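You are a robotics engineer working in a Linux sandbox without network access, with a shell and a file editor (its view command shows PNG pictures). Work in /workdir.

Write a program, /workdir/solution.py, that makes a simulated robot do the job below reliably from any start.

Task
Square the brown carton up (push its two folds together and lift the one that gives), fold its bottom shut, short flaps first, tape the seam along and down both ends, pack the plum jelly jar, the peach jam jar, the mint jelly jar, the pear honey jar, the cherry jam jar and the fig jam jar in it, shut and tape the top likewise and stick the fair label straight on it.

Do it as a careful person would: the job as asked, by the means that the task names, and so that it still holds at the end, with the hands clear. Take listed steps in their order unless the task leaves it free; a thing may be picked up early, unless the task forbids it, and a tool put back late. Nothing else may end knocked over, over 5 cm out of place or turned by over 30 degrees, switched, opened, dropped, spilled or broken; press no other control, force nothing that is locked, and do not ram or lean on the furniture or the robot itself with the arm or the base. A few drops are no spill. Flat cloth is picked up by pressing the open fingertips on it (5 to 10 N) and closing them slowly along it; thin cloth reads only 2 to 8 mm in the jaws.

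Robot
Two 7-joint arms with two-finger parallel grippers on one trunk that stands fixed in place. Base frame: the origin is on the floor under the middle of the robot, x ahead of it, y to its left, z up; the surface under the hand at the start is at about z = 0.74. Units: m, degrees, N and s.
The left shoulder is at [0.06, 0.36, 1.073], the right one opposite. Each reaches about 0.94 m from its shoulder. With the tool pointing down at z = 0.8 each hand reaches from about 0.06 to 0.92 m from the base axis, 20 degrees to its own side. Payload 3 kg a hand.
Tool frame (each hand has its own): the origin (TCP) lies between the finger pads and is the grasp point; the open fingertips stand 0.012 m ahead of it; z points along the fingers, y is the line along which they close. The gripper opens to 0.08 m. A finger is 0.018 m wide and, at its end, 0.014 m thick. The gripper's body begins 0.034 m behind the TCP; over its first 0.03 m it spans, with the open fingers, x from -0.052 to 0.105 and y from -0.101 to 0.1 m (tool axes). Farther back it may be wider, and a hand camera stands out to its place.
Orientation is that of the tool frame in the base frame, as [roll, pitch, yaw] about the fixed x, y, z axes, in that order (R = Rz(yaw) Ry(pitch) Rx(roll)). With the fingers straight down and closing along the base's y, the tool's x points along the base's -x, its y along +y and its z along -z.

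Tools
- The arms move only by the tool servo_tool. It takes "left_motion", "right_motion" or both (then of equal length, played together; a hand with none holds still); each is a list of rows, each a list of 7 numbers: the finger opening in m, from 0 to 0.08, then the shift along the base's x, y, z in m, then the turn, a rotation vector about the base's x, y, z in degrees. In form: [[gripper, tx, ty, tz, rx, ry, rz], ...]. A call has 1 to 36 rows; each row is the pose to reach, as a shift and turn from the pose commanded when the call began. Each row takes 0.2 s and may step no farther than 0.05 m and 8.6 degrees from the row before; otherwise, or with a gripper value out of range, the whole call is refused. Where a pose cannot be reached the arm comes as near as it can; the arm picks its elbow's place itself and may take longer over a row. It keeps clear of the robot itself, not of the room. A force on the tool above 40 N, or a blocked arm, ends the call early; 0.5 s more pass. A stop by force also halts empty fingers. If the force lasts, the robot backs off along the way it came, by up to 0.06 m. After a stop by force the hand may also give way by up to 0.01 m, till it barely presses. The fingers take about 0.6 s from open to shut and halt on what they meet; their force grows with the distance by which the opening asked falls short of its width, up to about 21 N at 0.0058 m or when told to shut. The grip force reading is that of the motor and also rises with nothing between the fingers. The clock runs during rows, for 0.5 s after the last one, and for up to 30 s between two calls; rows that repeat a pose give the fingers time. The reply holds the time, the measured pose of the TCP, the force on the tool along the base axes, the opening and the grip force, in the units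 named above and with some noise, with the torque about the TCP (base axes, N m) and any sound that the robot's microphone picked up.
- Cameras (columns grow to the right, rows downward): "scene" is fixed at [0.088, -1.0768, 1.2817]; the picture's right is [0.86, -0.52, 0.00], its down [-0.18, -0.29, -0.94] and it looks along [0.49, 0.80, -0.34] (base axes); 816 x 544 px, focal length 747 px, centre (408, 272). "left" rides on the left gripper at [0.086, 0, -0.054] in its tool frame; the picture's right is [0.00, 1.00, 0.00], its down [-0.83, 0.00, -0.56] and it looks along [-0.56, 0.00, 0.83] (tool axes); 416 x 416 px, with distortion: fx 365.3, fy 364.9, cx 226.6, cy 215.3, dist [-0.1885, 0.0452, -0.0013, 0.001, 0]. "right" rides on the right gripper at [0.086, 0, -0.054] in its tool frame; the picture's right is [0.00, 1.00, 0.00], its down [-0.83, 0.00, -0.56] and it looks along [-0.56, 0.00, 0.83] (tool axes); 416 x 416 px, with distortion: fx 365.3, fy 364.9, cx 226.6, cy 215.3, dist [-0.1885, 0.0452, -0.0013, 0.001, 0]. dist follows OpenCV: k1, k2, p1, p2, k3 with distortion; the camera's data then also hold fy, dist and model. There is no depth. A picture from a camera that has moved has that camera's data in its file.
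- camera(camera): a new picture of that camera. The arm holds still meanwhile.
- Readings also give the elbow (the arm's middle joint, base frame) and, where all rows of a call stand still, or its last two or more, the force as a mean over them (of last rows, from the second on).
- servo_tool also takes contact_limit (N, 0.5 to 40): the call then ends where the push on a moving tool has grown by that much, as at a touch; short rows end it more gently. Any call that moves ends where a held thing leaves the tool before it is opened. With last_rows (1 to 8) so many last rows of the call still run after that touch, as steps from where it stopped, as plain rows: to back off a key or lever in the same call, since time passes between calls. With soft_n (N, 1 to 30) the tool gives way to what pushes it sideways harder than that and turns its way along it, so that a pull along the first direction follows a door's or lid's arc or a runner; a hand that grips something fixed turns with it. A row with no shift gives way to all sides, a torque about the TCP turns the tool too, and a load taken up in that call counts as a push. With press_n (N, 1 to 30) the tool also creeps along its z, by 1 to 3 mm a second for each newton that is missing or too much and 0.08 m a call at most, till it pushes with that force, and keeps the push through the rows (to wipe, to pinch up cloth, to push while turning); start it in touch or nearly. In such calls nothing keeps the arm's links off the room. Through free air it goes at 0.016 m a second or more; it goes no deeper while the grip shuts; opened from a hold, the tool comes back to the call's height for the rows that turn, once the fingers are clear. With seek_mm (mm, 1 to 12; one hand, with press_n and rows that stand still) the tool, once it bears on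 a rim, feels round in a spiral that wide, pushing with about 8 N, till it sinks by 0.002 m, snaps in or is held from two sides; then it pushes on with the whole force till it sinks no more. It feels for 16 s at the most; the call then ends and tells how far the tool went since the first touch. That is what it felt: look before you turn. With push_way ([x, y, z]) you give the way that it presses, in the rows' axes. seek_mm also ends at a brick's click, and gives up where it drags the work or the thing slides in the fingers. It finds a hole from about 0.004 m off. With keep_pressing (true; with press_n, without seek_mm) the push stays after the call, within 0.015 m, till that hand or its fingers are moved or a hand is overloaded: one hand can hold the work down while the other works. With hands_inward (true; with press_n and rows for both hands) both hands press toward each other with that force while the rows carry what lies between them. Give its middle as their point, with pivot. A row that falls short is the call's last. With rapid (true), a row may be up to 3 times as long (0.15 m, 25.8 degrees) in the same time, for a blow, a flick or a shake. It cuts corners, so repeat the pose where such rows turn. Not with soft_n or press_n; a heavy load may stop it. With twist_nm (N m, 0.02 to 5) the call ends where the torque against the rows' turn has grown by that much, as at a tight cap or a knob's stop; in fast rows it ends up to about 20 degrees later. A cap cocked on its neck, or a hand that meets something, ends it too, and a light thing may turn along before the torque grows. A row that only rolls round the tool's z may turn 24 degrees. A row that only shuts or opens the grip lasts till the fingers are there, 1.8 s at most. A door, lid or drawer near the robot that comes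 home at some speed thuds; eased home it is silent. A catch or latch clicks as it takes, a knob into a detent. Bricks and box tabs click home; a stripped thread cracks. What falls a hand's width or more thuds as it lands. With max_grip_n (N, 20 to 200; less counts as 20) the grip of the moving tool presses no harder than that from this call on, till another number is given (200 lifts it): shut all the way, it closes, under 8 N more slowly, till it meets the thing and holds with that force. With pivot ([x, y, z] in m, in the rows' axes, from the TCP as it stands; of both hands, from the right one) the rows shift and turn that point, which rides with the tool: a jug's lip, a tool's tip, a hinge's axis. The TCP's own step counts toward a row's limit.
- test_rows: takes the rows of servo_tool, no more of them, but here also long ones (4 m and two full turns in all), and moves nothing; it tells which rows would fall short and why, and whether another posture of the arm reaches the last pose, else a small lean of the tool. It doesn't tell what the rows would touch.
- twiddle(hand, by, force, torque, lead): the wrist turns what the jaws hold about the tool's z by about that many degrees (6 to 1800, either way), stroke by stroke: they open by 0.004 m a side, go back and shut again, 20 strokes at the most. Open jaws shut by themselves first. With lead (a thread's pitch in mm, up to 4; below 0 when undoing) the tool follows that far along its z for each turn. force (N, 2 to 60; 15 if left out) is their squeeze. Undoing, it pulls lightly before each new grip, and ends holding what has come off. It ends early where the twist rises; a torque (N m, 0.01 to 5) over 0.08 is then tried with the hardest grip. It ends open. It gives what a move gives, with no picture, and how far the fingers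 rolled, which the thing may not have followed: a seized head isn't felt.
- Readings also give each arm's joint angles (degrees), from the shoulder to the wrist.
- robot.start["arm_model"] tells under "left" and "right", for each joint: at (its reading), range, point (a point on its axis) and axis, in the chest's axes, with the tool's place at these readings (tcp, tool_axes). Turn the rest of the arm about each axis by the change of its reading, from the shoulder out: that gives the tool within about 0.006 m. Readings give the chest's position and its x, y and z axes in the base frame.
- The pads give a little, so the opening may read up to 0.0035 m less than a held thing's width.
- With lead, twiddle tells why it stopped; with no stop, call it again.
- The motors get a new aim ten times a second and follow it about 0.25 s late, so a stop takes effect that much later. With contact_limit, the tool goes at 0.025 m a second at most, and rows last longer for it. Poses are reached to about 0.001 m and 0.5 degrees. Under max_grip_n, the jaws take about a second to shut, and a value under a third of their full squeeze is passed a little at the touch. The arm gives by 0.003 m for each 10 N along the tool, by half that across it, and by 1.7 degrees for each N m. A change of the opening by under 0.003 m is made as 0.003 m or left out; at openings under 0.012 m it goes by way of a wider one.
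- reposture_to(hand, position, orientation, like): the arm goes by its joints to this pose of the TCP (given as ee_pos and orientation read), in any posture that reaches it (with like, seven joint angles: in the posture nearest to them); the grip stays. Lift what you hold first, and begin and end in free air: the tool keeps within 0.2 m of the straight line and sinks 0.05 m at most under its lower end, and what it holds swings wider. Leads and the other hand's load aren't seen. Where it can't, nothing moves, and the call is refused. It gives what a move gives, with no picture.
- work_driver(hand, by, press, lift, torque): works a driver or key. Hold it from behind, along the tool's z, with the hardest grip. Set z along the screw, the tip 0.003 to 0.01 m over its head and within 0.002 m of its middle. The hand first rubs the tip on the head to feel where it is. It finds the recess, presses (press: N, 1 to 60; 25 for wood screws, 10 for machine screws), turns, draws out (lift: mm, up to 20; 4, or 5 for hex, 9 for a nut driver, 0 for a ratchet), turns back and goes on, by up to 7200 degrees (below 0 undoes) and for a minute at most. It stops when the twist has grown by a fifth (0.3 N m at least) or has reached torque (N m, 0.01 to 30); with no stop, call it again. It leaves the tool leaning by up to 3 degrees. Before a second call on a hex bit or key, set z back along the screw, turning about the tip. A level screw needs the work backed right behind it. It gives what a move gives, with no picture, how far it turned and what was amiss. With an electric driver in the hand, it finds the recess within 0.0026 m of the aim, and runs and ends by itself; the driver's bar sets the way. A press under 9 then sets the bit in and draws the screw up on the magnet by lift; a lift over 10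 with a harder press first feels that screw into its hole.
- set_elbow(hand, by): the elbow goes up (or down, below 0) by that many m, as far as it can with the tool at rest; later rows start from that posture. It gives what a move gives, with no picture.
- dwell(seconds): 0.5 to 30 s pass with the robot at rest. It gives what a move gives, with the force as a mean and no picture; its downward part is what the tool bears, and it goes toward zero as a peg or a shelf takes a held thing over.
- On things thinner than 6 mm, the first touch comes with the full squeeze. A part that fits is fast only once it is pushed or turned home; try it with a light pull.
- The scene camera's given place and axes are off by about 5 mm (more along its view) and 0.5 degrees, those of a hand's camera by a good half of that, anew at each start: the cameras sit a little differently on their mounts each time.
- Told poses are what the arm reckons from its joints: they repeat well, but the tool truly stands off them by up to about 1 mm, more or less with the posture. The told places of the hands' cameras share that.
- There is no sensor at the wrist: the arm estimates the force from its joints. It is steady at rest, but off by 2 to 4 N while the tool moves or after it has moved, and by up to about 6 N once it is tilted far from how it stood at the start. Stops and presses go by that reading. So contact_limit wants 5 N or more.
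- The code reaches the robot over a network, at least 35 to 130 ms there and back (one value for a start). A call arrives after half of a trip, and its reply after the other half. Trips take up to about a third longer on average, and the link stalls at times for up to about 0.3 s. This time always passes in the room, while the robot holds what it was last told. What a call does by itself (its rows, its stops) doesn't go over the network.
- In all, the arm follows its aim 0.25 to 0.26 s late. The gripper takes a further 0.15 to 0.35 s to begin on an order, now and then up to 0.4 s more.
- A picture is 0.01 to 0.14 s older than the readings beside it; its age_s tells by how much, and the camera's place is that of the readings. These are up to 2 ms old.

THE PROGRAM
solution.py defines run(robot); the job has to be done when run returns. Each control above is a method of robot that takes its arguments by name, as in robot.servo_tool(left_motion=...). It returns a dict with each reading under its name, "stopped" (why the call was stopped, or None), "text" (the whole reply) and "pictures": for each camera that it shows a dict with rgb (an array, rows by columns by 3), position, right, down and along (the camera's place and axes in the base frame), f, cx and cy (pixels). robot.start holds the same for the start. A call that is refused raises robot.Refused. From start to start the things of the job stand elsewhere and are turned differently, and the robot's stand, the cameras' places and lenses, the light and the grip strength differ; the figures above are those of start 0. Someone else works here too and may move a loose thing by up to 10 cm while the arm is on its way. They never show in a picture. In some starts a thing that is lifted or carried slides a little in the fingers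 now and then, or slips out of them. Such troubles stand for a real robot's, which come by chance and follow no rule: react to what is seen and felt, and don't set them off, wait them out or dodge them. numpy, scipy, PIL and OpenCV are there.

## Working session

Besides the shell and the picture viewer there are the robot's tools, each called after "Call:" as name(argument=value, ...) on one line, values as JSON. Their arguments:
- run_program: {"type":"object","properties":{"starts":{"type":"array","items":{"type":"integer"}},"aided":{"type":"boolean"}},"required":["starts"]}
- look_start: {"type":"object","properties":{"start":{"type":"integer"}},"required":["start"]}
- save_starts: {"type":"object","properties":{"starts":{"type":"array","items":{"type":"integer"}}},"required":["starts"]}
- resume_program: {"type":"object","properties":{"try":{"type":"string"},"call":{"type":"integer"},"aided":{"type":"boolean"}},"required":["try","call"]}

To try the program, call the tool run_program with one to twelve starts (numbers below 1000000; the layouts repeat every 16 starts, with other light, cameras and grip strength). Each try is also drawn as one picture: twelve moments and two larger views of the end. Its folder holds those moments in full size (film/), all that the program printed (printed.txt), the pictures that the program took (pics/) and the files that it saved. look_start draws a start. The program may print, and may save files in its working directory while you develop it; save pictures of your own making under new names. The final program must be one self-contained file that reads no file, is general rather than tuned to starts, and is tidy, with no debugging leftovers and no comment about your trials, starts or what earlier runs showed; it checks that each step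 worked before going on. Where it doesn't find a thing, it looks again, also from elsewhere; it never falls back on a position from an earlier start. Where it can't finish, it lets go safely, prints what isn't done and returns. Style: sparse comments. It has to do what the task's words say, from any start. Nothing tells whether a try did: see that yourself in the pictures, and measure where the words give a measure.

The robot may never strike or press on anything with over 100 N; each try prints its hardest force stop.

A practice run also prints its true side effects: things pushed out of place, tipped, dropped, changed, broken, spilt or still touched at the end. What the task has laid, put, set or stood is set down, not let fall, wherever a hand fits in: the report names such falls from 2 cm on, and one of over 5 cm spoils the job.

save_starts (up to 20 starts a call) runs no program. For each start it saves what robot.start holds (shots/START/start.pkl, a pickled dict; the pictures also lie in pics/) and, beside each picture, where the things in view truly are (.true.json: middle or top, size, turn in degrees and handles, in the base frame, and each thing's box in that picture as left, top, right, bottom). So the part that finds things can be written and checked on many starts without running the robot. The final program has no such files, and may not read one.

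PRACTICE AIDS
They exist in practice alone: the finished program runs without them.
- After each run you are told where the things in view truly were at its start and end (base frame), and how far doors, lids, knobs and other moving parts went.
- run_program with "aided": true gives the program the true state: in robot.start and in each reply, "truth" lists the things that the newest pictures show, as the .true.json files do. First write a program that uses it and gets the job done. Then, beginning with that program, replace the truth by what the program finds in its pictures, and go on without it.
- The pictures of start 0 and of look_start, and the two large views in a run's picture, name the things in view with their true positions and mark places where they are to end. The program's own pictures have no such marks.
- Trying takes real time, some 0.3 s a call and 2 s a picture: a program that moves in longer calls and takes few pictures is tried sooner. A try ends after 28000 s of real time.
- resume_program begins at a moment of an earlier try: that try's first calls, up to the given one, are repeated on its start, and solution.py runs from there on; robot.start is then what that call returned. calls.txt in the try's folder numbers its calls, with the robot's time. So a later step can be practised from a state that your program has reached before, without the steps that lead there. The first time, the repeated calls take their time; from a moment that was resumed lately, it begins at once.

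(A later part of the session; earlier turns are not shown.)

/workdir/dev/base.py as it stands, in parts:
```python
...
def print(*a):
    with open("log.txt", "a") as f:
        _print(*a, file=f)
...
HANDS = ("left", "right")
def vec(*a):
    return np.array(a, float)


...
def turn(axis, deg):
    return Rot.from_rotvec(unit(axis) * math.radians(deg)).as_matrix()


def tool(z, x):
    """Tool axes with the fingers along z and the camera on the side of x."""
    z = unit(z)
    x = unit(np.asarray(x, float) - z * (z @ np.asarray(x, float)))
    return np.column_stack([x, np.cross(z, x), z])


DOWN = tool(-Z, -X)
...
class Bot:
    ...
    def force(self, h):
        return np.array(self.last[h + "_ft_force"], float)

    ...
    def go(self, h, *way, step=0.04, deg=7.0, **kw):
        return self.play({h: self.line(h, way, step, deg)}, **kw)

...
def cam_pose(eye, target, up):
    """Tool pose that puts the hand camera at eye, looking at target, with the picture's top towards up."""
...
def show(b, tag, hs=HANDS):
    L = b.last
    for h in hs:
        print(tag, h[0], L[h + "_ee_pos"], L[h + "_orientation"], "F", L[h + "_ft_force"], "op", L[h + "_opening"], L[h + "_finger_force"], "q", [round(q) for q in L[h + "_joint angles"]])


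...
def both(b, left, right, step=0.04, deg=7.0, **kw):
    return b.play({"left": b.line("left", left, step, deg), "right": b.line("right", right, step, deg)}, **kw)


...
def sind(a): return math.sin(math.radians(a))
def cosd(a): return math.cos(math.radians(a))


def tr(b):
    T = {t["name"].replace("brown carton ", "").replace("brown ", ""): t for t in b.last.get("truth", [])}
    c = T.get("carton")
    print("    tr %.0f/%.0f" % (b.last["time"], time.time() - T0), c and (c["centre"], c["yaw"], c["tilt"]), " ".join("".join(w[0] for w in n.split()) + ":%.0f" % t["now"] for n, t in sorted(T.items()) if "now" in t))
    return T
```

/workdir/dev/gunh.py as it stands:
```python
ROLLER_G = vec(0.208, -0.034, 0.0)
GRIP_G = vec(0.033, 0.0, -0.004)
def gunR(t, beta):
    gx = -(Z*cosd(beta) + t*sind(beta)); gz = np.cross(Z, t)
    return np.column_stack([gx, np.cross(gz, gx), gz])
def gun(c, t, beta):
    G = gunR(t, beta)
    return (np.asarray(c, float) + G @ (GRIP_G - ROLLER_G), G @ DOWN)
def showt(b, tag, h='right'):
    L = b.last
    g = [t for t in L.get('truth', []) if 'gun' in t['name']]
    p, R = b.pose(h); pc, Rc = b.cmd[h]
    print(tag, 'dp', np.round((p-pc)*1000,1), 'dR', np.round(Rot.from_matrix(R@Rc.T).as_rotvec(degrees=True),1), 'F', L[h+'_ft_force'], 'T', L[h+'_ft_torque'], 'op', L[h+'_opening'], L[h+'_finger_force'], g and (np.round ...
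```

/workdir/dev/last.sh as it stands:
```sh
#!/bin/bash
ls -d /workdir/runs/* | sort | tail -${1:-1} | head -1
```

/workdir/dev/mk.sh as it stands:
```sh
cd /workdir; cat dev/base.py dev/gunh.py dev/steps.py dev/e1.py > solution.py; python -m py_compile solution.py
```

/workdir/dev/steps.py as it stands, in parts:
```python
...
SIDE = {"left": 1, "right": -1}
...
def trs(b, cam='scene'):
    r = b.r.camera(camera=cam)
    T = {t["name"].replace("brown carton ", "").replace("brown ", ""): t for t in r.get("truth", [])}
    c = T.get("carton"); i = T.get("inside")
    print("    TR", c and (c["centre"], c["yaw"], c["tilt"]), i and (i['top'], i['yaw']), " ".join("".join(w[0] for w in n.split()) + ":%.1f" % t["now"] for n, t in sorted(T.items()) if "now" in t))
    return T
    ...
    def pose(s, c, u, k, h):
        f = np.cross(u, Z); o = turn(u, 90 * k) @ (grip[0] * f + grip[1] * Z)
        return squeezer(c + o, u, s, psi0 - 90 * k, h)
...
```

```bash
cd /workdir; cat >> dev/steps.py <<'EOF'
def pinch(hinge, B, N, phi, r=0.055, sy=1, g=None):
    d = B*cosd(phi)+N*sind(phi); m = N*cosd(phi)-B*sind(phi)
    z=-d; y=sy*m
    return (hinge+r*d, np.column_stack([np.cross(y,z),y,z]), g)
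def repost(b, h, p, R, like=None):
    kw = {"like": [float(v) for v in like]} if like is not None else {}
    b.last = b.r.reposture_to(hand=h, position=[float(v) for v in p], orientation=[float(v) for v in Rot.from_matrix(R).as_euler("xyz", degrees=True)], **kw)
    b.cmd[h] = b.pose(h)
def watch(b, h, eye, target, up=Z):
    b.go(h, cam_pose(np.asarray(eye, float), target, up), step=0.05, deg=8.5)
EOF
cat > dev/e1.py <<'EOF'
def run(robot):
    b = Bot(robot)
    p,R=b.pose('left'); q,S=b.pose('right')
    both(b,[(p+vec(-0.03,0,0.01),),(p+vec(-0.08,0.1,0.1),),(vec(0.50,0.22,0.95),turn(Y,-30)@DOWN)],[(q+vec(0,-0.03,0.06),),(vec(0.60,-0.40,1.05),DOWN)]); show(b,'back')
    N0=Z; B0=turn(Z,2)@-X
    H0=vec(0.703,0.002,0.890)+0.0455*B0
    P0=pinch(H0,B0,N0,8,g=0.06)
    repost(b,'left',P0[0]-0.08*P0[1][:,2],P0[1],[67,31,-25,121,-125,51,74]); show(b,'rep')
    b.go('left',P0); show(b,'at',['left'])
    b.go('left',(None,None,0.0)); show(b,'grip',['left']); trs(b)
    b.go('left',(P0[0]+0.10*Z,),step=0.02); show(b,'lift',['left']); trs(b)
    N1=turn(Z,-15)@Y
    c=vec(0.69,-0.04,0.905)
    P1=pinch(c+0.074*N1,Z,N1,12)
    b.go('left',(P1[0]+0.04*Z,P1[1]),step=0.02,deg=5); show(b,'turned',['left']); trs(b)
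    b.go('left',P1,step=0.008); show(b,'down',['left']); trs(b)
    b.go('left',pinch(c+0.074*N1,Z,N1,0),deg=3); show(b,'straight',['left']); trs(b)
    b.go('left',(None,None,0.05)); trs(b)
    b.go('left',(b.cmd['left'][0]+0.08*Z,)); trs(b)
    watch(b,'right',vec(0.50,-0.33,1.12),c-0.04*Z); trs(b,'right')
    b.last=robot.dwell(seconds=1)
EOF
sh dev/mk.sh
```

```text
(no output)
```

Call:
resume_program(try="017_start0", call=79, aided=true)

```text
start 0: the program ran to its end; ended at 195 s after 20 calls; force stops 0; side effects: none; picture: runs/019_start0/film.png
truly, at the start (base frame, m): brown carton middle [0.719, 0.002, 0.742], turned -93.0 degrees; plum jelly jar middle [0.672, 0.185, 0.772], turned -42.0 degrees; brown carton inside top [0.679, 0.004, 0.816], turned -93.0 degrees; peach jam jar middle [0.768, 0.168, 0.772], turned -33.0 degrees; mint jelly jar middle [0.875, 0.124, 0.772], turned -79.0 degrees; pear honey jar middle [0.666, -0.368, 0.772], turned -82.0 degrees; cherry jam jar middle [0.765, -0.307, 0.772], turned -82.0 degrees; fig jam jar middle [0.758, -0.384, 0.772], turned -98.0 degrees; fair label middle [0.89, 0.277, 0.815], turned -66.0 degrees; brown carton right bottom flap middle [0.632, -0.171, 0.744], turned to -0.0 degrees (shut 90.0, open 0.0); brown carton back bottom flap middle [0.63, -0.139, 0.751], turned to 0.0 degrees (shut 90.0, open 0.0); brown carton left bottom flap middle [0.642, 0.039, 0.748], turned to 0.0 degrees (shut 90.0, open 0.0); brown carton right wall middle [0.711, -0.175, 0.744], turned to 2.0 degrees (shut 90.0, open 0.0); brown carton left wall middle [0.72, 0.035, 0.748], turned to 2.0 degrees (shut 90.0, open 0.0); brown carton back wall middle [0.712, -0.142, 0.751], turned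 to 178.0 degrees (shut 90.0, open 0.0); label feeder middle [0.92, 0.29, 0.777], turned -66.0 degrees
truly, at the end (base frame, m): brown carton middle [0.654, -0.118, 0.859], turned -16.0 degrees; plum jelly jar middle [0.76, 0.519, 0.772], turned -42.0 degrees; peach jam jar middle [0.681, 0.52, 0.772], turned -33.0 degrees; mint jelly jar middle [0.601, 0.52, 0.772], turned -79.0 degrees; pear honey jar middle [0.746, -0.72, 0.772], turned -82.0 degrees; cherry jam jar middle [0.596, -0.72, 0.772], turned -83.0 degrees; fig jam jar middle [0.67, -0.72, 0.772], turned -158.0 degrees; brown carton back bottom flap middle [0.703, 0.023, 0.942], turned to -0.2 degrees (shut 90.0, open 0.0); brown carton right bottom flap middle [0.782, -0.077, 0.938], turned to -1.3 degrees (shut 90.0, open 0.0); brown carton left bottom flap middle [0.576, -0.018, 0.938], turned to -0.0 degrees (shut 90.0, open 0.0); brown carton back wall middle [0.703, 0.023, 0.859], turned to 93.2 degrees (shut 90.0, open 0.0); brown carton front bottom flap middle [0.654, -0.118, 0.942], turned to -0.0 degrees (shut 90.0, open 0.0); brown carton right wall middle [0.781, -0.077, 0.859], turned to 86.8 degrees (shut 90.0, open 0.0); brown carton left wall middle [0.576, -0.018, 0.859], turned to 86.8 degrees (shut 90.0, open 0.0); brown carton back top flap middle [0.703, 0.022, 0.776], turned to 1.5 degrees (shut 90.0, open 0.0); brown carton right top flap middle [0.781, -0.077, 0.78], turned to -0.2 degrees (shut 90.0, open 0.0)
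truly, parts that move: brown carton right bottom flap turns from 90 (shut) to 0 (open) degrees: -0 at the start, -1.4 to -0 on the way, -1.3 at the end; brown carton back bottom flap turns from 90 (shut) to 0 (open) degrees: 0 at the start, -5.1 to 6.1 on the way, -0.2 at the end; brown carton left bottom flap turns from 90 (shut) to 0 (open) degrees: 0 at the start, 0 to 0 on the way, -0 at the end; brown carton right wall turns from 90 (shut) to 0 (open) degrees: 2 at the start, 2 to 91.9 on the way, 86.8 at the end; brown carton left wall turns from 90 (shut) to 0 (open) degrees: 2 at the start, 2 to 91.9 on the way, 86.8 at the end; brown carton back wall turns from 90 (shut) to 0 (open) degrees: 178 at the start, 88.1 to 178 on the way, 93.2 at the end; brown carton front bottom flap turns from 90 (shut) to 0 (open) degrees: -0 at the start, -0 to -0 on the way, -0 at the end; brown carton right top flap turns from 90 (shut) to 0 (open) degrees: -0 at the start, -0.2 to -0 on the way, -0.2 at the end
```

```bash
cd /workdir; cat runs/019_start0/log.txt; tail -8 runs/019_start0/calls.txt
```

```text
back l [0.5005, 0.221, 0.9492] [-179.9, 29.9, -179.7] F [0.9, 1.0, 1.6] op 0.0699 0.0 q [-81, 72, 98, 153, -105, 70, 80]
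back r [0.5999, -0.4, 1.0496] [179.9, 0.2, -180.0] F [0.9, -0.1, -0.8] op 0.0395 0.2 q [5, 0, -10, 122, 0, 58, -4]
rep l [0.5236, -0.0039, 0.9086] [97.9, 0.0, 92.1] F [1.7, 1.4, 1.7] op 0.0699 0.0 q [72, 24, -21, 132, -117, 62, 72]
rep r [0.5998, -0.3999, 1.0497] [179.8, 0.2, -180.0] F [0.4, -0.5, -1.6] op 0.0395 0.0 q [5, 0, -10, 122, 0, 58, -4]
at l [0.6032, -0.0014, 0.8975] [97.9, 0.0, 92.2] F [0.2, 1.3, 1.1] op 0.0601 0.0 q [65, 32, -22, 121, -122, 55, 73]
grip l [0.6031, -0.002, 0.8984] [97.5, 0.0, 92.1] F [-0.3, 1.4, 2.5] op 0.0034 20.7 q [65, 32, -22, 121, -122, 56, 73]
    TR ([0.7, -0.002, 0.743], -88.0, 1) ([0.662, -0.004, 0.818], -88.0) bbf:-5.1 btf:0.0 bw:88.4 fbf:-0.0 ftf:1.3 lbf:0.0 ltf:0.0 lw:91.6 rbf:-1.4 rtf:-0.0 rw:91.6
lift l [0.6035, -0.0015, 0.9976] [98.1, 0.0, 92.1] F [1.5, 0.8, 0.5] op 0.0034 21.1 q [65, 19, -23, 124, -121, 52, 62]
    TR ([0.679, 0.001, 0.835], -88.0, 9) None bbf:0.9 btf:0.0 bw:89.8 fbf:-0.0 lbf:0.0 ltf:0.0 lw:90.2 rbf:-1.4 rtf:-0.0 rw:90.2
turned l [0.7123, 0.0426, 0.9985] [-167.8, 0.3, 164.8] F [-0.8, 0.3, 0.0] op 0.0034 21.0 q [22, 34, 2, 80, 12, 64, 3]
    TR ([0.658, -0.114, 0.925], -16.0, 100) None bbf:-2.1 btf:-0.0 bw:92.8 fbf:-0.0 lbf:-0.0 lw:87.2 rbf:-1.3 rtf:-0.2 rw:87.2
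down l [0.7131, 0.0429, 0.9604] [-167.9, 0.6, 164.8] F [-0.6, 1.7, 2.1] op 0.0034 21.1 q [22, 36, 2, 83, 12, 59, 2]
    TR ([0.659, -0.114, 0.887], -16.0, 100) None bbf:-2.1 btf:-0.0 bw:92.8 fbf:-0.0 lbf:-0.0 lw:87.2 rbf:-1.3 rtf:-0.2 rw:87.2
straight l [0.7096, 0.0314, 0.9619] [-179.5, 0.4, 164.6] F [-0.2, -0.1, 3.6] op 0.0034 20.7 q [28, 38, -2, 79, 2, 62, 10]
    TR ([0.659, -0.116, 0.881], -15.0, 97) None bbf:6.1 btf:3.5 bw:92.8 fbf:-0.0 lbf:-0.0 lw:87.2 rbf:-1.3 rtf:-0.2 rw:87.2
    TR ([0.654, -0.118, 0.859], -16.0, 90) None bbf:-0.2 btf:1.5 bw:93.2 fbf:-0.0 lbf:-0.0 lw:86.8 rbf:-1.3 rtf:-0.2 rw:86.8
    TR ([0.654, -0.118, 0.859], -16.0, 90) None bbf:-0.2 btf:1.5 bw:93.2 fbf:-0.0 lbf:-0.0 lw:86.8 rbf:-1.3 rtf:-0.2 rw:86.8
    TR ([0.654, -0.118, 0.859], -16.0, 90) None bbf:-0.2 btf:1.5 bw:93.2 fbf:-0.0 lbf:-0.0 lw:86.8 rbf:-1.3 rtf:-0.2 rw:86.8
92 186.8 s camera
93 188.3 s servo_tool
94 188.4 s camera
95 189.4 s servo_tool
96 189.6 s camera
97 193.7 s servo_tool
98 193.8 s camera
99 195.4 s dwell
```

View /workdir/runs/019_start0/film.png

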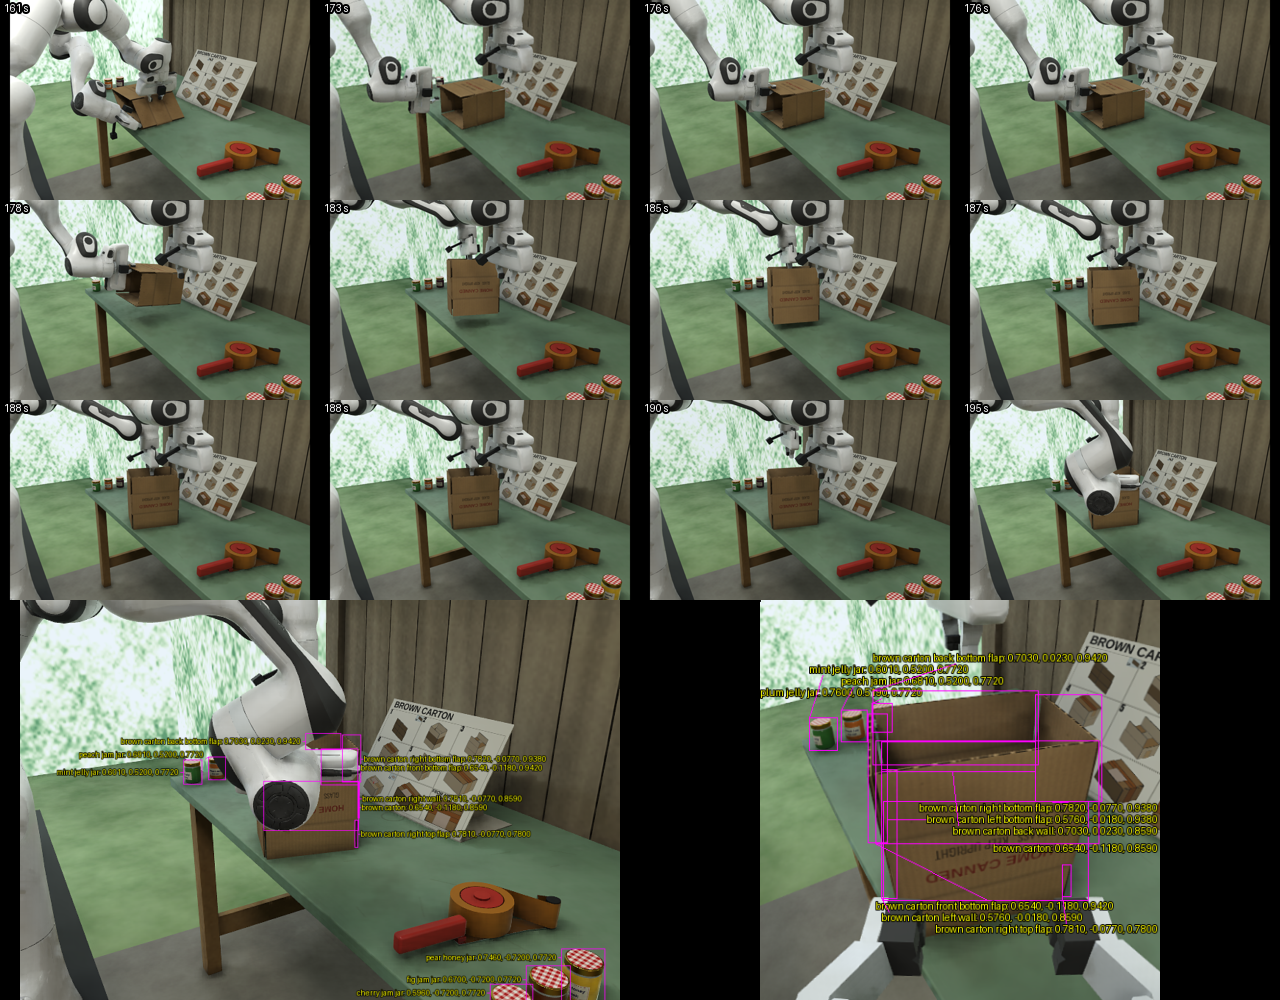

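```bash
cd /workdir
cat >> dev/steps.py <<'EOF'
class Box:
    def __init__(s, c, yaw, zh):
        s.c = vec(c[0], c[1], 0); s.l = turn(Z, yaw) @ X; s.n = turn(Z, yaw) @ Y; s.zh = zh; s.yaw = yaw
    def P(s, l, n, z): return s.c + l * s.l + n * s.n + (s.zh + z) * Z
    def flap(s, o, a, r, off=0.0):
        long = abs(o @ s.n) > 0.5
        H = s.P(0, 0, 0 if long else -0.004) + o * (0.0725 if long else 0.105)
        return H + r * (Z * cosd(a) - o * sind(a)) + off * (o * cosd(a) + Z * sind(a))
def lean(o, a, cam=1): return tool(-Z * cosd(a) - o * sind(a), cam * o)
def rest_on(E, R, m, g, half=0.009):
    """Tool pose whose fingertip edge nearest to a face of normal m touches it at E."""
    k = np.clip(-(R[:, 0] @ m) * 6, -1, 1)
    return (E - R @ vec(half * k, 0, 0.012), R, g)
def allflaps(b):
    T = {}
    for cam in ("scene", "left", "right"):
        for t in b.r.camera(camera=cam).get("truth", []): T[t["name"].replace("brown carton ", "").replace("brown ", "")] = t
    c = T.get("carton")
    print("    ALL", c and (c["centre"], c["yaw"], c["tilt"]), " ".join("".join(w[0] for w in n.split()) + ":%.1f" % t["now"] for n, t in sorted(T.items()) if "now" in t))
    return T
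EOF
cat > dev/e1.py <<'EOF'
def run(robot):
    b = Bot(robot)
    B = Box((0.6785,-0.0475), -16, 0.905)
    def pose(s, a, r=0.056, gap=0.0, la=20):
        o = s*B.n; m = -(o*cosd(a)+Z*sind(a))
        return rest_on(B.flap(o, a, r, -gap), lean(o, la), m, 0.05)
    def up(P, h): return (P[0]+h*Z, P[1], P[2])
    b.go('right',(vec(0.62,-0.3,1.08),DOWN))
    both(b,[up(pose(1,0,gap=0.008),0.05),pose(1,0,gap=0.008)],[up(pose(-1,0,gap=0.008),0.05),pose(-1,0,gap=0.008)]); show(b,'in'); allflaps(b)
    for a in (-30,-60,-90,-120):
        both(b,*[[pose(s,k,la=20+k/12) for k in (a+20,a+10,a)] for s in (1,-1)]); show(b,'a%d'%a); tr(b)
    allflaps(b)
    b.last=robot.dwell(seconds=3); show(b,'held')
    both(b,*[[pose(s,k,la=20+k/12) for k in range(-110,-30,10)] for s in (1,-1)]); tr(b)
    both(b,*[[up(pose(s,-40),0.12)] for s in (1,-1)]); allflaps(b)
    b.last=robot.dwell(seconds=5); tr(b)
EOF
sh dev/mk.sh
```

```text
(no output)
```

Call:
resume_program(try="019_start0", call=99, aided=true)

```text
start 0: the program ran to its end; ended at 224 s after 19 calls; force stops 0; side effects: none; picture: runs/020_start0/film.png
truly, at the start (base frame, m): brown carton middle [0.719, 0.002, 0.742], turned -93.0 degrees; plum jelly jar middle [0.672, 0.185, 0.772], turned -42.0 degrees; brown carton inside top [0.679, 0.004, 0.816], turned -93.0 degrees; peach jam jar middle [0.768, 0.168, 0.772], turned -33.0 degrees; mint jelly jar middle [0.875, 0.124, 0.772], turned -79.0 degrees; pear honey jar middle [0.666, -0.368, 0.772], turned -82.0 degrees; cherry jam jar middle [0.765, -0.307, 0.772], turned -82.0 degrees; fig jam jar middle [0.758, -0.384, 0.772], turned -98.0 degrees; fair label middle [0.89, 0.277, 0.815], turned -66.0 degrees; brown carton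 right bottom flap middle [0.632, -0.171, 0.744], turned to -0.0 degrees (shut 90.0, open 0.0); brown carton back bottom flap middle [0.63, -0.139, 0.751], turned to 0.0 degrees (shut 90.0, open 0.0); brown carton left bottom flap middle [0.642, 0.039, 0.748], turned to 0.0 degrees (shut 90.0, open 0.0); brown carton right wall middle [0.711, -0.175, 0.744], turned to 2.0 degrees (shut 90.0, open 0.0); brown carton left wall middle [0.72, 0.035, 0.748], turned to 2.0 degrees (shut 90.0, open 0.0); brown carton back wall middle [0.712, -0.142, 0.751], turned to 178.0 degrees (shut 90.0, open 0.0); label feeder middle [0.92, 0.29, 0.777], turned -66.0 degrees
truly, at the end (base frame, m): brown carton middle [0.654, -0.119, 0.859], turned -16.0 degrees; plum jelly jar middle [0.76, 0.519, 0.772], turned -42.0 degrees; brown carton inside top [0.674, -0.047, 0.899], turned -16.0 degrees; peach jam jar middle [0.681, 0.52, 0.772], turned -33.0 degrees; mint jelly jar middle [0.601, 0.52, 0.772], turned -79.0 degrees; pear honey jar middle [0.746, -0.72, 0.772], turned -82.0 degrees; cherry jam jar middle [0.596, -0.72, 0.772], turned -83.0 degrees; fig jam jar middle [0.67, -0.72, 0.772], turned -158.0 degrees; fair label middle [0.89, 0.277, 0.815], turned -66.0 degrees; brown carton back bottom flap middle [0.712, 0.055, 0.918], turned to -68.3 degrees (shut 90.0, open 0.0); brown carton front bottom flap middle [0.644, -0.152, 0.918], turned to -69.1 degrees (shut 90.0, open 0.0); brown carton left bottom flap middle [0.575, -0.019, 0.938], turned to -0.0 degrees (shut 90.0, open 0.0); brown carton right bottom flap middle [0.782, -0.078, 0.938], turned to -1.2 degrees (shut 90.0, open 0.0); brown carton back wall middle [0.703, 0.022, 0.859], turned to 93.6 degrees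 (shut 90.0, open 0.0); brown carton left wall middle [0.575, -0.019, 0.859], turned to 86.4 degrees (shut 90.0, open 0.0); brown carton right wall middle [0.781, -0.078, 0.859], turned to 86.4 degrees (shut 90.0, open 0.0)
truly, parts that move: brown carton right bottom flap turns from 90 (shut) to 0 (open) degrees: -0 at the start, -1.4 to -0 on the way, -1.2 at the end; brown carton back bottom flap turns from 90 (shut) to 0 (open) degrees: 0 at the start, -119 to 5.8 on the way, -68.3 at the end; brown carton left bottom flap turns from 90 (shut) to 0 (open) degrees: 0 at the start, 0 to 0 on the way, -0 at the end; brown carton right wall turns from 90 (shut) to 0 (open) degrees: 2 at the start, 2 to 91.9 on the way, 86.4 at the end; brown carton left wall turns from 90 (shut) to 0 (open) degrees: 2 at the start, 2 to 91.9 on the way, 86.4 at the end; brown carton back wall turns from 90 (shut) to 0 (open) degrees: 178 at the start, 88.1 to 178 on the way, 93.6 at the end; brown carton front bottom flap turns from 90 (shut) to 0 (open) degrees: -0 at the start, -120.1 to -0 on the way, -69.1 at the end; brown carton right top flap turns from 90 (shut) to 0 (open) degrees: -0 at the start, -0.2 to -0 on the way, -0.2 at the end
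```

```bash
cd /workdir; d=$(sh dev/last.sh); cat $d/log.txt; tail -1 $d/calls.txt
```

```text
in l [0.6947, 0.0101, 0.9757] [-179.8, 19.7, 74.1] F [0.2, 1.5, 0.8] op 0.0498 0.1 q [10, 37, 20, 84, 9, 58, -85]
in r [0.6615, -0.1053, 0.9751] [179.8, 19.9, -106.1] F [0.1, -0.3, 0.5] op 0.0496 0.0 q [11, 19, 10, 111, 20, 40, -68]
    ALL ([0.655, -0.116, 0.859], -16.0, 90) bbf:0.4 btf:1.3 bw:92.8 fbf:-0.5 ftf:1.0 lbf:-0.0 lw:87.2 rbf:-1.3 rw:87.2
a-30 l [0.7039, 0.042, 0.969] [-179.9, 17.6, 74.1] F [-1.4, -4.0, 2.8] op 0.0498 0.0 q [8, 36, 18, 85, 8, 58, -87]
a-30 r [0.6522, -0.1377, 0.9695] [180.0, 17.8, -105.9] F [1.9, 6.9, 3.7] op 0.0496 0.1 q [10, 17, 9, 115, 19, 40, -70]
    tr 206/66 ([0.654, -0.119, 0.859], -16.0, 90) bbf:-28 btf:1 bw:93 fbf:-27 ftf:1 lbf:-0 lw:87 rbf:-1 rw:87
a-60 l [0.7109, 0.0626, 0.9504] [-179.9, 15.2, 73.9] F [-0.9, -1.2, 5.3] op 0.0498 0.2 q [8, 37, 17, 86, 6, 57, -88]
a-60 r [0.6472, -0.1581, 0.9503] [180.0, 15.2, -105.9] F [0.8, 3.3, 5.1] op 0.0496 0.0 q [9, 18, 8, 117, 17, 39, -70]
    tr 208/68 ([0.654, -0.119, 0.859], -16.0, 90) bbf:-58 btf:1 bw:93 fbf:-57 ftf:1 lbf:-0 lw:87 rbf:-1 rw:87
a-90 l [0.7136, 0.0713, 0.922] [179.9, 12.6, 74.1] F [-0.7, 3.8, 5.9] op 0.0498 0.1 q [9, 39, 16, 87, 4, 54, -87]
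a-90 r [0.645, -0.1664, 0.9215] [-179.9, 12.6, -106.0] F [0.0, -2.1, 6.1] op 0.0496 0.0 q [10, 20, 7, 118, 14, 37, -68]
    tr 209/69 ([0.654, -0.118, 0.859], -16.0, 90) bbf:-88 btf:1 bw:93 fbf:-89 ftf:1 lbf:-0 lw:87 rbf:-1 rw:87
a-120 l [0.716, 0.0801, 0.8912] [180.0, 10.0, 74.1] F [0.1, 1.7, 7.4] op 0.0496 0.0 q [10, 41, 14, 87, 1, 52, -86]
a-120 r [0.6422, -0.1749, 0.8901] [-180.0, 10.3, -106.1] F [-0.3, 0.1, 5.1] op 0.0493 0.0 q [11, 23, 6, 118, 12, 34, -67]
    tr 210/71 ([0.654, -0.119, 0.859], -16.0, 90) bbf:-118 btf:1 bw:93 fbf:-120 ftf:2 lbf:-0 lw:87 rbf:-1 rw:87
    ALL ([0.654, -0.119, 0.859], -16.0, 90) bbf:-118.7 btf:1.1 bw:93.2 fbf:-120.1 ftf:1.6 lbf:-0.0 ltf:0.9 lw:86.8 rbf:-1.3 rtf:-0.2
held l [0.7161, 0.0798, 0.8904] [180.0, 10.0, 74.1] F [0.7, 1.8, 6.8] op 0.0496 0.0 q [10, 41, 14, 87, 1, 52, -86]
held r [0.6421, -0.175, 0.8899] [-179.9, 10.2, -106.1] F [0.0, -0.6, 4.3] op 0.0493 0.0 q [11, 23, 6, 118, 12, 34, -67]
    tr 216/87 ([0.654, -0.119, 0.859], -16.0, 90) bbf:-68 btf:1 bw:94 fbf:-69 ftf:1 lbf:-0 ltf:1 lw:86 rtf:-0
    ALL ([0.654, -0.119, 0.859], -16.0, 90) bbf:-68.3 btf:0.6 bw:93.6 fbf:-69.1 ftf:0.9 lbf:-0.0 lw:86.4 rbf:-1.2 rw:86.4
    tr 224/95 ([0.654, -0.119, 0.859], -16.0, 90) bbf:-68 bw:94 fbf:-69 lbf:-0 lw:86 rbf:-1 rw:86
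118 223.9 s dwell
```

```bash
cd /workdir
cat >> dev/steps.py <<'EOF'
def one_finger(E, R, m, side, g=0.08):
    """One fingertip (on the side 'side' of the hand) touches a face of normal m at E."""
    sy = np.sign(R[:, 1] @ side)
    kx = np.clip(-(R[:, 0] @ m) * 6, -1, 1); ky = np.clip(-(R[:, 1] @ m) * 6, -1, 1)
    return (E - R @ vec(0.009 * kx, sy * (g / 2 + 0.007) + 0.007 * ky, 0.012), R, g)
def up(P, h): return (P[0] + h * Z, P[1], P[2])
def short_pose(B, h, a, r, gap=0.0, la=14):
    s = SIDE[h]; o = -s * B.l; m = o * cosd(a) + Z * sind(a)
    return one_finger(B.flap(o, a, r, 0.0035 + gap), lean(s * B.n, la), m, -o)
def long_pose(B, h, a, gap=0.0, r=0.056, g=0.05):
    s = SIDE[h]; o = s * B.n; m = o * cosd(a) + Z * sind(a)
    la = float(np.interp(a, (-70, -20, 40, 90), (45, 22, 20, 24)))
    R = lean(o, la)
    edge = B.flap(o, a, 0.074, 0.0035) + 0.018 * R[:, 2] + gap * R[:, 0]
    face = B.flap(o, a, r, 0.0035 + gap)
    k = float(np.clip((a + la + 10) / 10, 0, 1))
    P = rest_on(edge + k * (face - edge), R, m if k else R[:, 0], g)
    return P
EOF
cat > dev/e1.py <<'EOF'
def run(robot):
    b = Bot(robot)
    B = Box((0.6785,-0.0485), -16, 0.905)
    def run(f, **kw): return both(b, f('left'), f('right'), **kw)
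    def rad(a): return float(np.interp(a,(0,60,90,130),(0.055,0.05,0.035,0.025)))
    run(lambda h:[up(short_pose(B,h,0,0.055,0.012),0.06)]); show(b,'above')
    run(lambda h:[short_pose(B,h,0,0.055,0.012)]); show(b,'in'); allflaps(b)
    for a in (30,60,90,105):
        run(lambda h:[short_pose(B,h,k,rad(k)) for k in (a-10,a-5,a)],step=0.015); show(b,'a%d'%a); tr(b)
    allflaps(b)
    b.last=robot.dwell(seconds=5); show(b,'held')
    run(lambda h:[up(short_pose(B,h,105,rad(105)),0.11)]); allflaps(b)
    run(lambda h:[up(long_pose(B,h,-68,0.012),0.07),long_pose(B,h,-68,0.012)]); show(b,'long'); allflaps(b)
    for a in (-40,-10,20,40,60,75,88):
        ok=run(lambda h:[long_pose(B,h,k) for k in (a-12,a-6,a)],step=0.015); show(b,'a%d'%a); tr(b)
        if not ok: break
    allflaps(b)
    b.last=robot.dwell(seconds=1); tr(b)
EOF
sh dev/mk.sh
```

```text
(no output)
```

Call:
resume_program(try="020_start0", call=118, aided=true)

```text
start 0: the program ran to its end; ended at 251 s after 28 calls; force stops 1, the hardest at 47 N; side effects: fair carton back bottom is still touched; picture: runs/021_start0/film.png
truly, at the start (base frame, m): brown carton middle [0.719, 0.002, 0.742], turned -93.0 degrees; plum jelly jar middle [0.672, 0.185, 0.772], turned -42.0 degrees; brown carton inside top [0.679, 0.004, 0.816], turned -93.0 degrees; peach jam jar middle [0.768, 0.168, 0.772], turned -33.0 degrees; mint jelly jar middle [0.875, 0.124, 0.772], turned -79.0 degrees; pear honey jar middle [0.666, -0.368, 0.772], turned -82.0 degrees; cherry jam jar middle [0.765, -0.307, 0.772], turned -82.0 degrees; fig jam jar middle [0.758, -0.384, 0.772], turned -98.0 degrees; fair label middle [0.89, 0.277, 0.815], turned -66.0 degrees; brown carton right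 bottom flap middle [0.632, -0.171, 0.744], turned to -0.0 degrees (shut 90.0, open 0.0); brown carton back bottom flap middle [0.63, -0.139, 0.751], turned to 0.0 degrees (shut 90.0, open 0.0); brown carton left bottom flap middle [0.642, 0.039, 0.748], turned to 0.0 degrees (shut 90.0, open 0.0); brown carton right wall middle [0.711, -0.175, 0.744], turned to 2.0 degrees (shut 90.0, open 0.0); brown carton left wall middle [0.72, 0.035, 0.748], turned to 2.0 degrees (shut 90.0, open 0.0); brown carton back wall middle [0.712, -0.142, 0.751], turned to 178.0 degrees (shut 90.0, open 0.0); label feeder middle [0.92, 0.29, 0.777], turned -66.0 degrees
truly, at the end (base frame, m): brown carton middle [0.661, -0.12, 0.859], turned -16.0 degrees; plum jelly jar middle [0.76, 0.519, 0.772], turned -42.0 degrees; brown carton inside top [0.681, -0.048, 0.899], turned -16.0 degrees; peach jam jar middle [0.681, 0.52, 0.772], turned -33.0 degrees; mint jelly jar middle [0.601, 0.52, 0.772], turned -79.0 degrees; pear honey jar middle [0.746, -0.72, 0.772], turned -82.0 degrees; cherry jam jar middle [0.596, -0.72, 0.772], turned -83.0 degrees; fig jam jar middle [0.67, -0.72, 0.772], turned -158.0 degrees; brown carton back bottom flap middle [0.704, 0.03, 0.941], turned to -11.3 degrees (shut 90.0, open 0.0); brown carton front bottom flap middle [0.655, -0.141, 0.934], turned to -37.0 degrees (shut 90.0, open 0.0); brown carton left bottom flap middle [0.606, -0.027, 0.925], turned to 49.8 degrees (shut 90.0, open 0.0); brown carton right bottom flap middle [0.758, -0.069, 0.925], turned to 49.6 degrees (shut 90.0, open 0.0); brown carton back wall middle [0.702, 0.023, 0.859], turned to 90.5 degrees (shut 90.0, open 0.0); brown carton left wall middle [0.579, -0.02, 0.859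], turned to 89.5 degrees (shut 90.0, open 0.0); brown carton right wall middle [0.785, -0.077, 0.859], turned to 89.5 degrees (shut 90.0, open 0.0); brown carton front top flap middle [0.662, -0.119, 0.776], turned to 1.2 degrees (shut 90.0, open 0.0)
truly, parts that move: brown carton right bottom flap turns from 90 (shut) to 0 (open) degrees: -0 at the start, -1.3 to 95.7 on the way, 49.6 at the end; brown carton back bottom flap turns from 90 (shut) to 0 (open) degrees: 0 at the start, -119 to 0.4 on the way, -11.3 at the end; brown carton left bottom flap turns from 90 (shut) to 0 (open) degrees: 0 at the start, 0 to 96 on the way, 49.8 at the end; brown carton right wall turns from 90 (shut) to 0 (open) degrees: 2 at the start, 2 to 93.9 on the way, 89.5 at the end; brown carton left wall turns from 90 (shut) to 0 (open) degrees: 2 at the start, 2 to 93.9 on the way, 89.5 at the end; brown carton back wall turns from 90 (shut) to 0 (open) degrees: 178 at the start, 86.1 to 178 on the way, 90.5 at the end; brown carton front bottom flap turns from 90 (shut) to 0 (open) degrees: -0 at the start, -120.1 to -0 on the way, -37 at the end; brown carton front top flap turns from 90 (shut) to 0 (open) degrees: 1.4 at the start, -6.7 to 1.6 on the way, 1.2 at the end
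```

```bash
cd /workdir; d=$(sh dev/last.sh); cat $d/log.txt; tail -1 $d/calls.txt
```

```text
   TEXT right hand out of reach, approached as far as the arm can: row 6 (row 6: the arm is stretched; short by 0.008 m and 0.0 degrees)
above l [0.5116, 0.0027, 1.0277] [180.0, 14.2, 74.0] F [-0.1, 0.4, 1.3] op 0.0798 0.0 q [10, 6, 26, 120, 14, 50, -79]
above r [0.8381, -0.1011, 1.0303] [-179.9, 14.5, -106.1] F [0.2, -0.1, -1.0] op 0.0796 0.1 q [14, 62, 5, 30, 8, 80, -59]
in l [0.5121, 0.0025, 0.9674] [-179.9, 14.3, 74.0] F [-0.1, 0.9, -0.7] op 0.0798 0.0 q [10, 11, 26, 123, 13, 42, -80]
in r [0.8452, -0.0992, 0.9674] [179.9, 14.0, -106.1] F [-0.1, -1.4, -0.8] op 0.0796 0.0 q [14, 65, 5, 34, 8, 74, -60]
    ALL ([0.654, -0.119, 0.859], -16.0, 90) bbf:-68.3 fbf:-69.1 lbf:-0.0 ltf:0.9 lw:86.4 rbf:-1.2 rtf:-0.2 rw:86.4
a30 l [0.5463, -0.0148, 0.9607] [-179.6, 14.2, 74.0] F [-4.8, 3.1, 1.9] op 0.0785 0.0 q [12, 18, 24, 115, 9, 44, -77]
a30 r [0.8102, -0.0838, 0.9615] [-179.8, 14.0, -106.1] F [6.7, -1.8, 0.1] op 0.0783 0.0 q [15, 50, 5, 61, 8, 61, -60]
    tr 230/48 ([0.651, -0.12, 0.859], -14.0, 90) bbf:-68 bw:96 fbf:-69 lbf:30 lw:84 rbf:26 rw:84
a60 l [0.5634, -0.0226, 0.9436] [180.0, 14.2, 73.9] F [-4.3, 2.3, 2.9] op 0.0788 0.1 q [15, 22, 21, 112, 8, 43, -78]
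a60 r [0.7929, -0.0758, 0.9453] [179.9, 14.0, -106.2] F [2.0, -2.5, 4.1] op 0.0792 0.0 q [15, 47, 6, 68, 9, 57, -59]
    tr 231/50 ([0.651, -0.119, 0.859], -14.0, 90) bbf:-68 bw:97 fbf:-69 lbf:58 lw:83 rbf:55 rw:83
a90 l [0.5656, -0.0225, 0.9228] [179.4, 14.1, 73.7] F [-1.6, 2.2, 8.6] op 0.0792 0.0 q [15, 24, 21, 112, 8, 40, -78]
a90 r [0.7919, -0.0741, 0.9228] [179.6, 13.9, -106.1] F [1.4, -0.4, 7.7] op 0.0796 0.0 q [15, 49, 6, 69, 9, 55, -60]
    tr 232/54 ([0.651, -0.119, 0.859], -14.0, 90) bw:97 lbf:80 ltf:1 lw:83 rbf:80 rtf:-0 rw:83
a105 l [0.5668, -0.024, 0.9208] [178.4, 14.0, 73.6] F [-11.1, 4.2, 22.0] op 0.0771 0.0 q [15, 24, 21, 112, 7, 39, -78]
a105 r [0.7908, -0.0754, 0.9216] [179.6, 14.0, -106.1] F [6.1, -2.7, 15.5] op 0.0781 0.1 q [15, 49, 6, 69, 9, 55, -60]
    tr 234/57 ([0.652, -0.12, 0.859], -14.0, 90) bw:96 lbf:81 ltf:1 lw:84 rbf:80 rtf:-0 rw:84
    ALL ([0.652, -0.12, 0.859], -14.0, 90) bw:96.3 lbf:80.8 ltf:0.9 lw:83.7 rbf:80.5 rtf:-0.2 rw:83.7
held l [0.5689, -0.022, 0.9125] [179.7, 14.0, 74.0] F [0.2, 2.7, 4.4] op 0.0794 0.0 q [15, 26, 20, 112, 7, 40, -78]
held r [0.7893, -0.0746, 0.9129] [179.8, 13.8, -106.0] F [0.5, -1.2, 3.9] op 0.0794 0.0 q [15, 49, 6, 70, 9, 53, -60]
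    ALL ([0.657, -0.121, 0.859], -13.0, 90) bbf:-68.2 bw:92.9 fbf:-69.1 lbf:49.8 lw:87.1 rbf:49.7 rw:87.1
long l [0.7232, 0.102, 0.9112] [-180.0, 44.2, 73.9] F [0.1, 8.1, 1.3] op 0.0498 0.4 q [-7, 45, 24, 85, 31, 61, -112]
long r [0.6349, -0.1993, 0.91] [-179.8, 44.0, -106.0] F [-1.6, -6.6, 2.3] op 0.0496 0.5 q [-13, 20, 24, 124, 65, 35, -120]
    ALL ([0.661, -0.122, 0.859], -16.0, 90) bbf:-92.1 btf:0.5 bw:87.5 fbf:-94.3 ftf:0.5 lbf:49.8 lw:92.5 rbf:49.7 rw:92.5
a-40 l [0.719, 0.0858, 0.9571] [180.0, 30.6, 74.1] F [3.0, 21.2, 12.8] op 0.0498 0.3 q [1, 38, 20, 86, 22, 60, -101]
a-40 r [0.6425, -0.1805, 0.955] [-179.6, 30.7, -106.1] F [-4.7, -21.4, 9.4] op 0.0496 0.1 q [-4, 15, 18, 122, 41, 34, -94]
    tr 246/76 ([0.664, -0.12, 0.859], -17.0, 90) bbf:-57 btf:1 bw:86 fbf:-61 ftf:0 lbf:50 lw:94 rbf:50 rw:94
a-10 l [0.71, 0.0544, 0.9866] [-180.0, 21.5, 74.1] F [-3.3, 16.6, 32.8] op 0.0498 0.2 q [8, 35, 17, 84, 14, 61, -91]
a-10 r [0.6519, -0.1503, 0.9773] [-179.7, 21.5, -106.1] F [-1.5, -15.0, 16.3] op 0.0496 0.0 q [4, 16, 14, 117, 23, 38, -75]
    tr 247/80 ([0.666, -0.112, 0.859], -17.0, 90) bbf:-18 btf:8 bw:86 fbf:-38 ftf:-7 lbf:50 lw:94 rbf:50 rw:94
   TEXT stopped in row 4 (right hand): the force on the tool passed its limit at 47 N (the readings are from after the stop); the commanded pose is now the measured one
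a20 l [0.7107, 0.0361, 0.9898] [179.8, 20.3, 74.6] F [2.0, 1.5, 5.4] op 0.0496 0.0 q [10, 36, 16, 82, 12, 61, -88]
a20 r [0.6569, -0.1238, 0.9845] [-180.0, 20.6, -105.3] F [1.0, -1.0, -0.1] op 0.0496 0.0 q [6, 17, 14, 114, 20, 40, -71]
    tr 248/82 ([0.661, -0.12, 0.859], -15.0, 90) bbf:-11 btf:1 bw:91 fbf:-36 ftf:1 lbf:50 lw:89 rbf:50 rw:89
    ALL ([0.661, -0.12, 0.859], -16.0, 90) bbf:-11.3 btf:1.3 bw:90.5 fbf:-37.0 ftf:1.2 lbf:49.8 lw:89.5 rbf:49.6 rw:89.5
    tr 250/88 ([0.661, -0.12, 0.859], -16.0, 90) bbf:-11 bw:90 fbf:-37 ftf:1 lbf:50 lw:90 rbf:50 rw:90
146 250.4 s dwell
```

View /workdir/runs/021_start0/film.png

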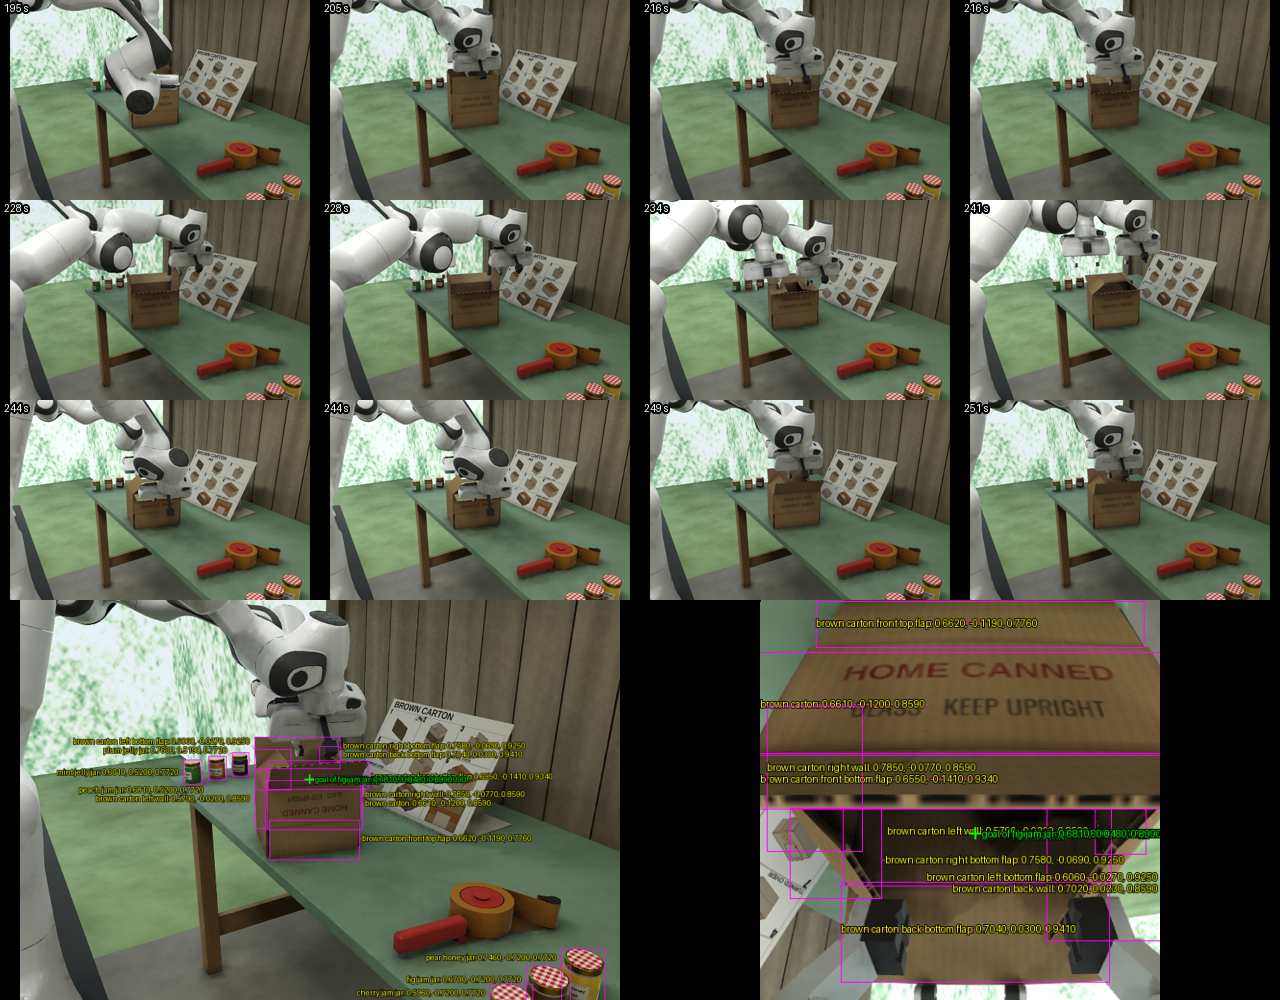

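```bash
cd /workdir; ls runs/021_start0/pics | grep png; cat runs/021_start0/calls.txt | tail -29 | tr '\n' ';'
```

```text
158_scene.png
159_left.png
160_right.png
165_scene.png
166_left.png
167_right.png
170_scene.png
171_left.png
172_right.png
174_scene.png
175_left.png
176_right.png
180_scene.png
181_left.png
182_right.png
118 223.9 s dwell;119 225.9 s servo_tool;120 227.7 s servo_tool;121 227.8 s camera;122 227.9 s camera;123 228.0 s camera;124 229.6 s servo_tool;125 231.0 s servo_tool;126 232.5 s servo_tool;127 233.7 s servo_tool;128 233.8 s camera;129 233.9 s camera;130 234.1 s camera;131 239.7 s dwell;132 241.1 s servo_tool;133 241.2 s camera;134 241.3 s camera;135 241.4 s camera;136 243.5 s servo_tool;137 243.6 s camera;138 243.8 s camera;139 243.9 s camera;140 245.5 s servo_tool;141 246.9 s servo_tool;142 248.4 s servo_tool;143 248.5 s camera;144 248.7 s camera;145 248.8 s camera;146 250.4 s dwell;
```

```bash
cd /workdir
cat > dev/e1.py <<'EOF'
def run(robot):
    b = Bot(robot)
    B = Box((0.6774,-0.0493), -13.3, 0.905)
    def run(f, **kw): return both(b, f('left'), f('right'), **kw)
    def out(h,P,d): return (P[0]+d*SIDE[h]*B.n,P[1],P[2])
    run(lambda h:[up(out(h,long_pose(B,h,-68),0.04),0.09),out(h,long_pose(B,h,-68),0.04),out(h,long_pose(B,h,-68),0.004)]); show(b,'long'); allflaps(b)
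    for a in (-50,-30,-10,10,30,45,60,75,88):
        ok=run(lambda h:[long_pose(B,h,k) for k in (a-12,a-6,a)],step=0.015); show(b,'a%d'%a); tr(b)
        if not ok or max(np.linalg.norm(b.force(h)) for h in HANDS)>25: break
    allflaps(b)
    b.last=robot.dwell(seconds=1); tr(b)
EOF
sh dev/mk.sh
```

```text
(no output)
```

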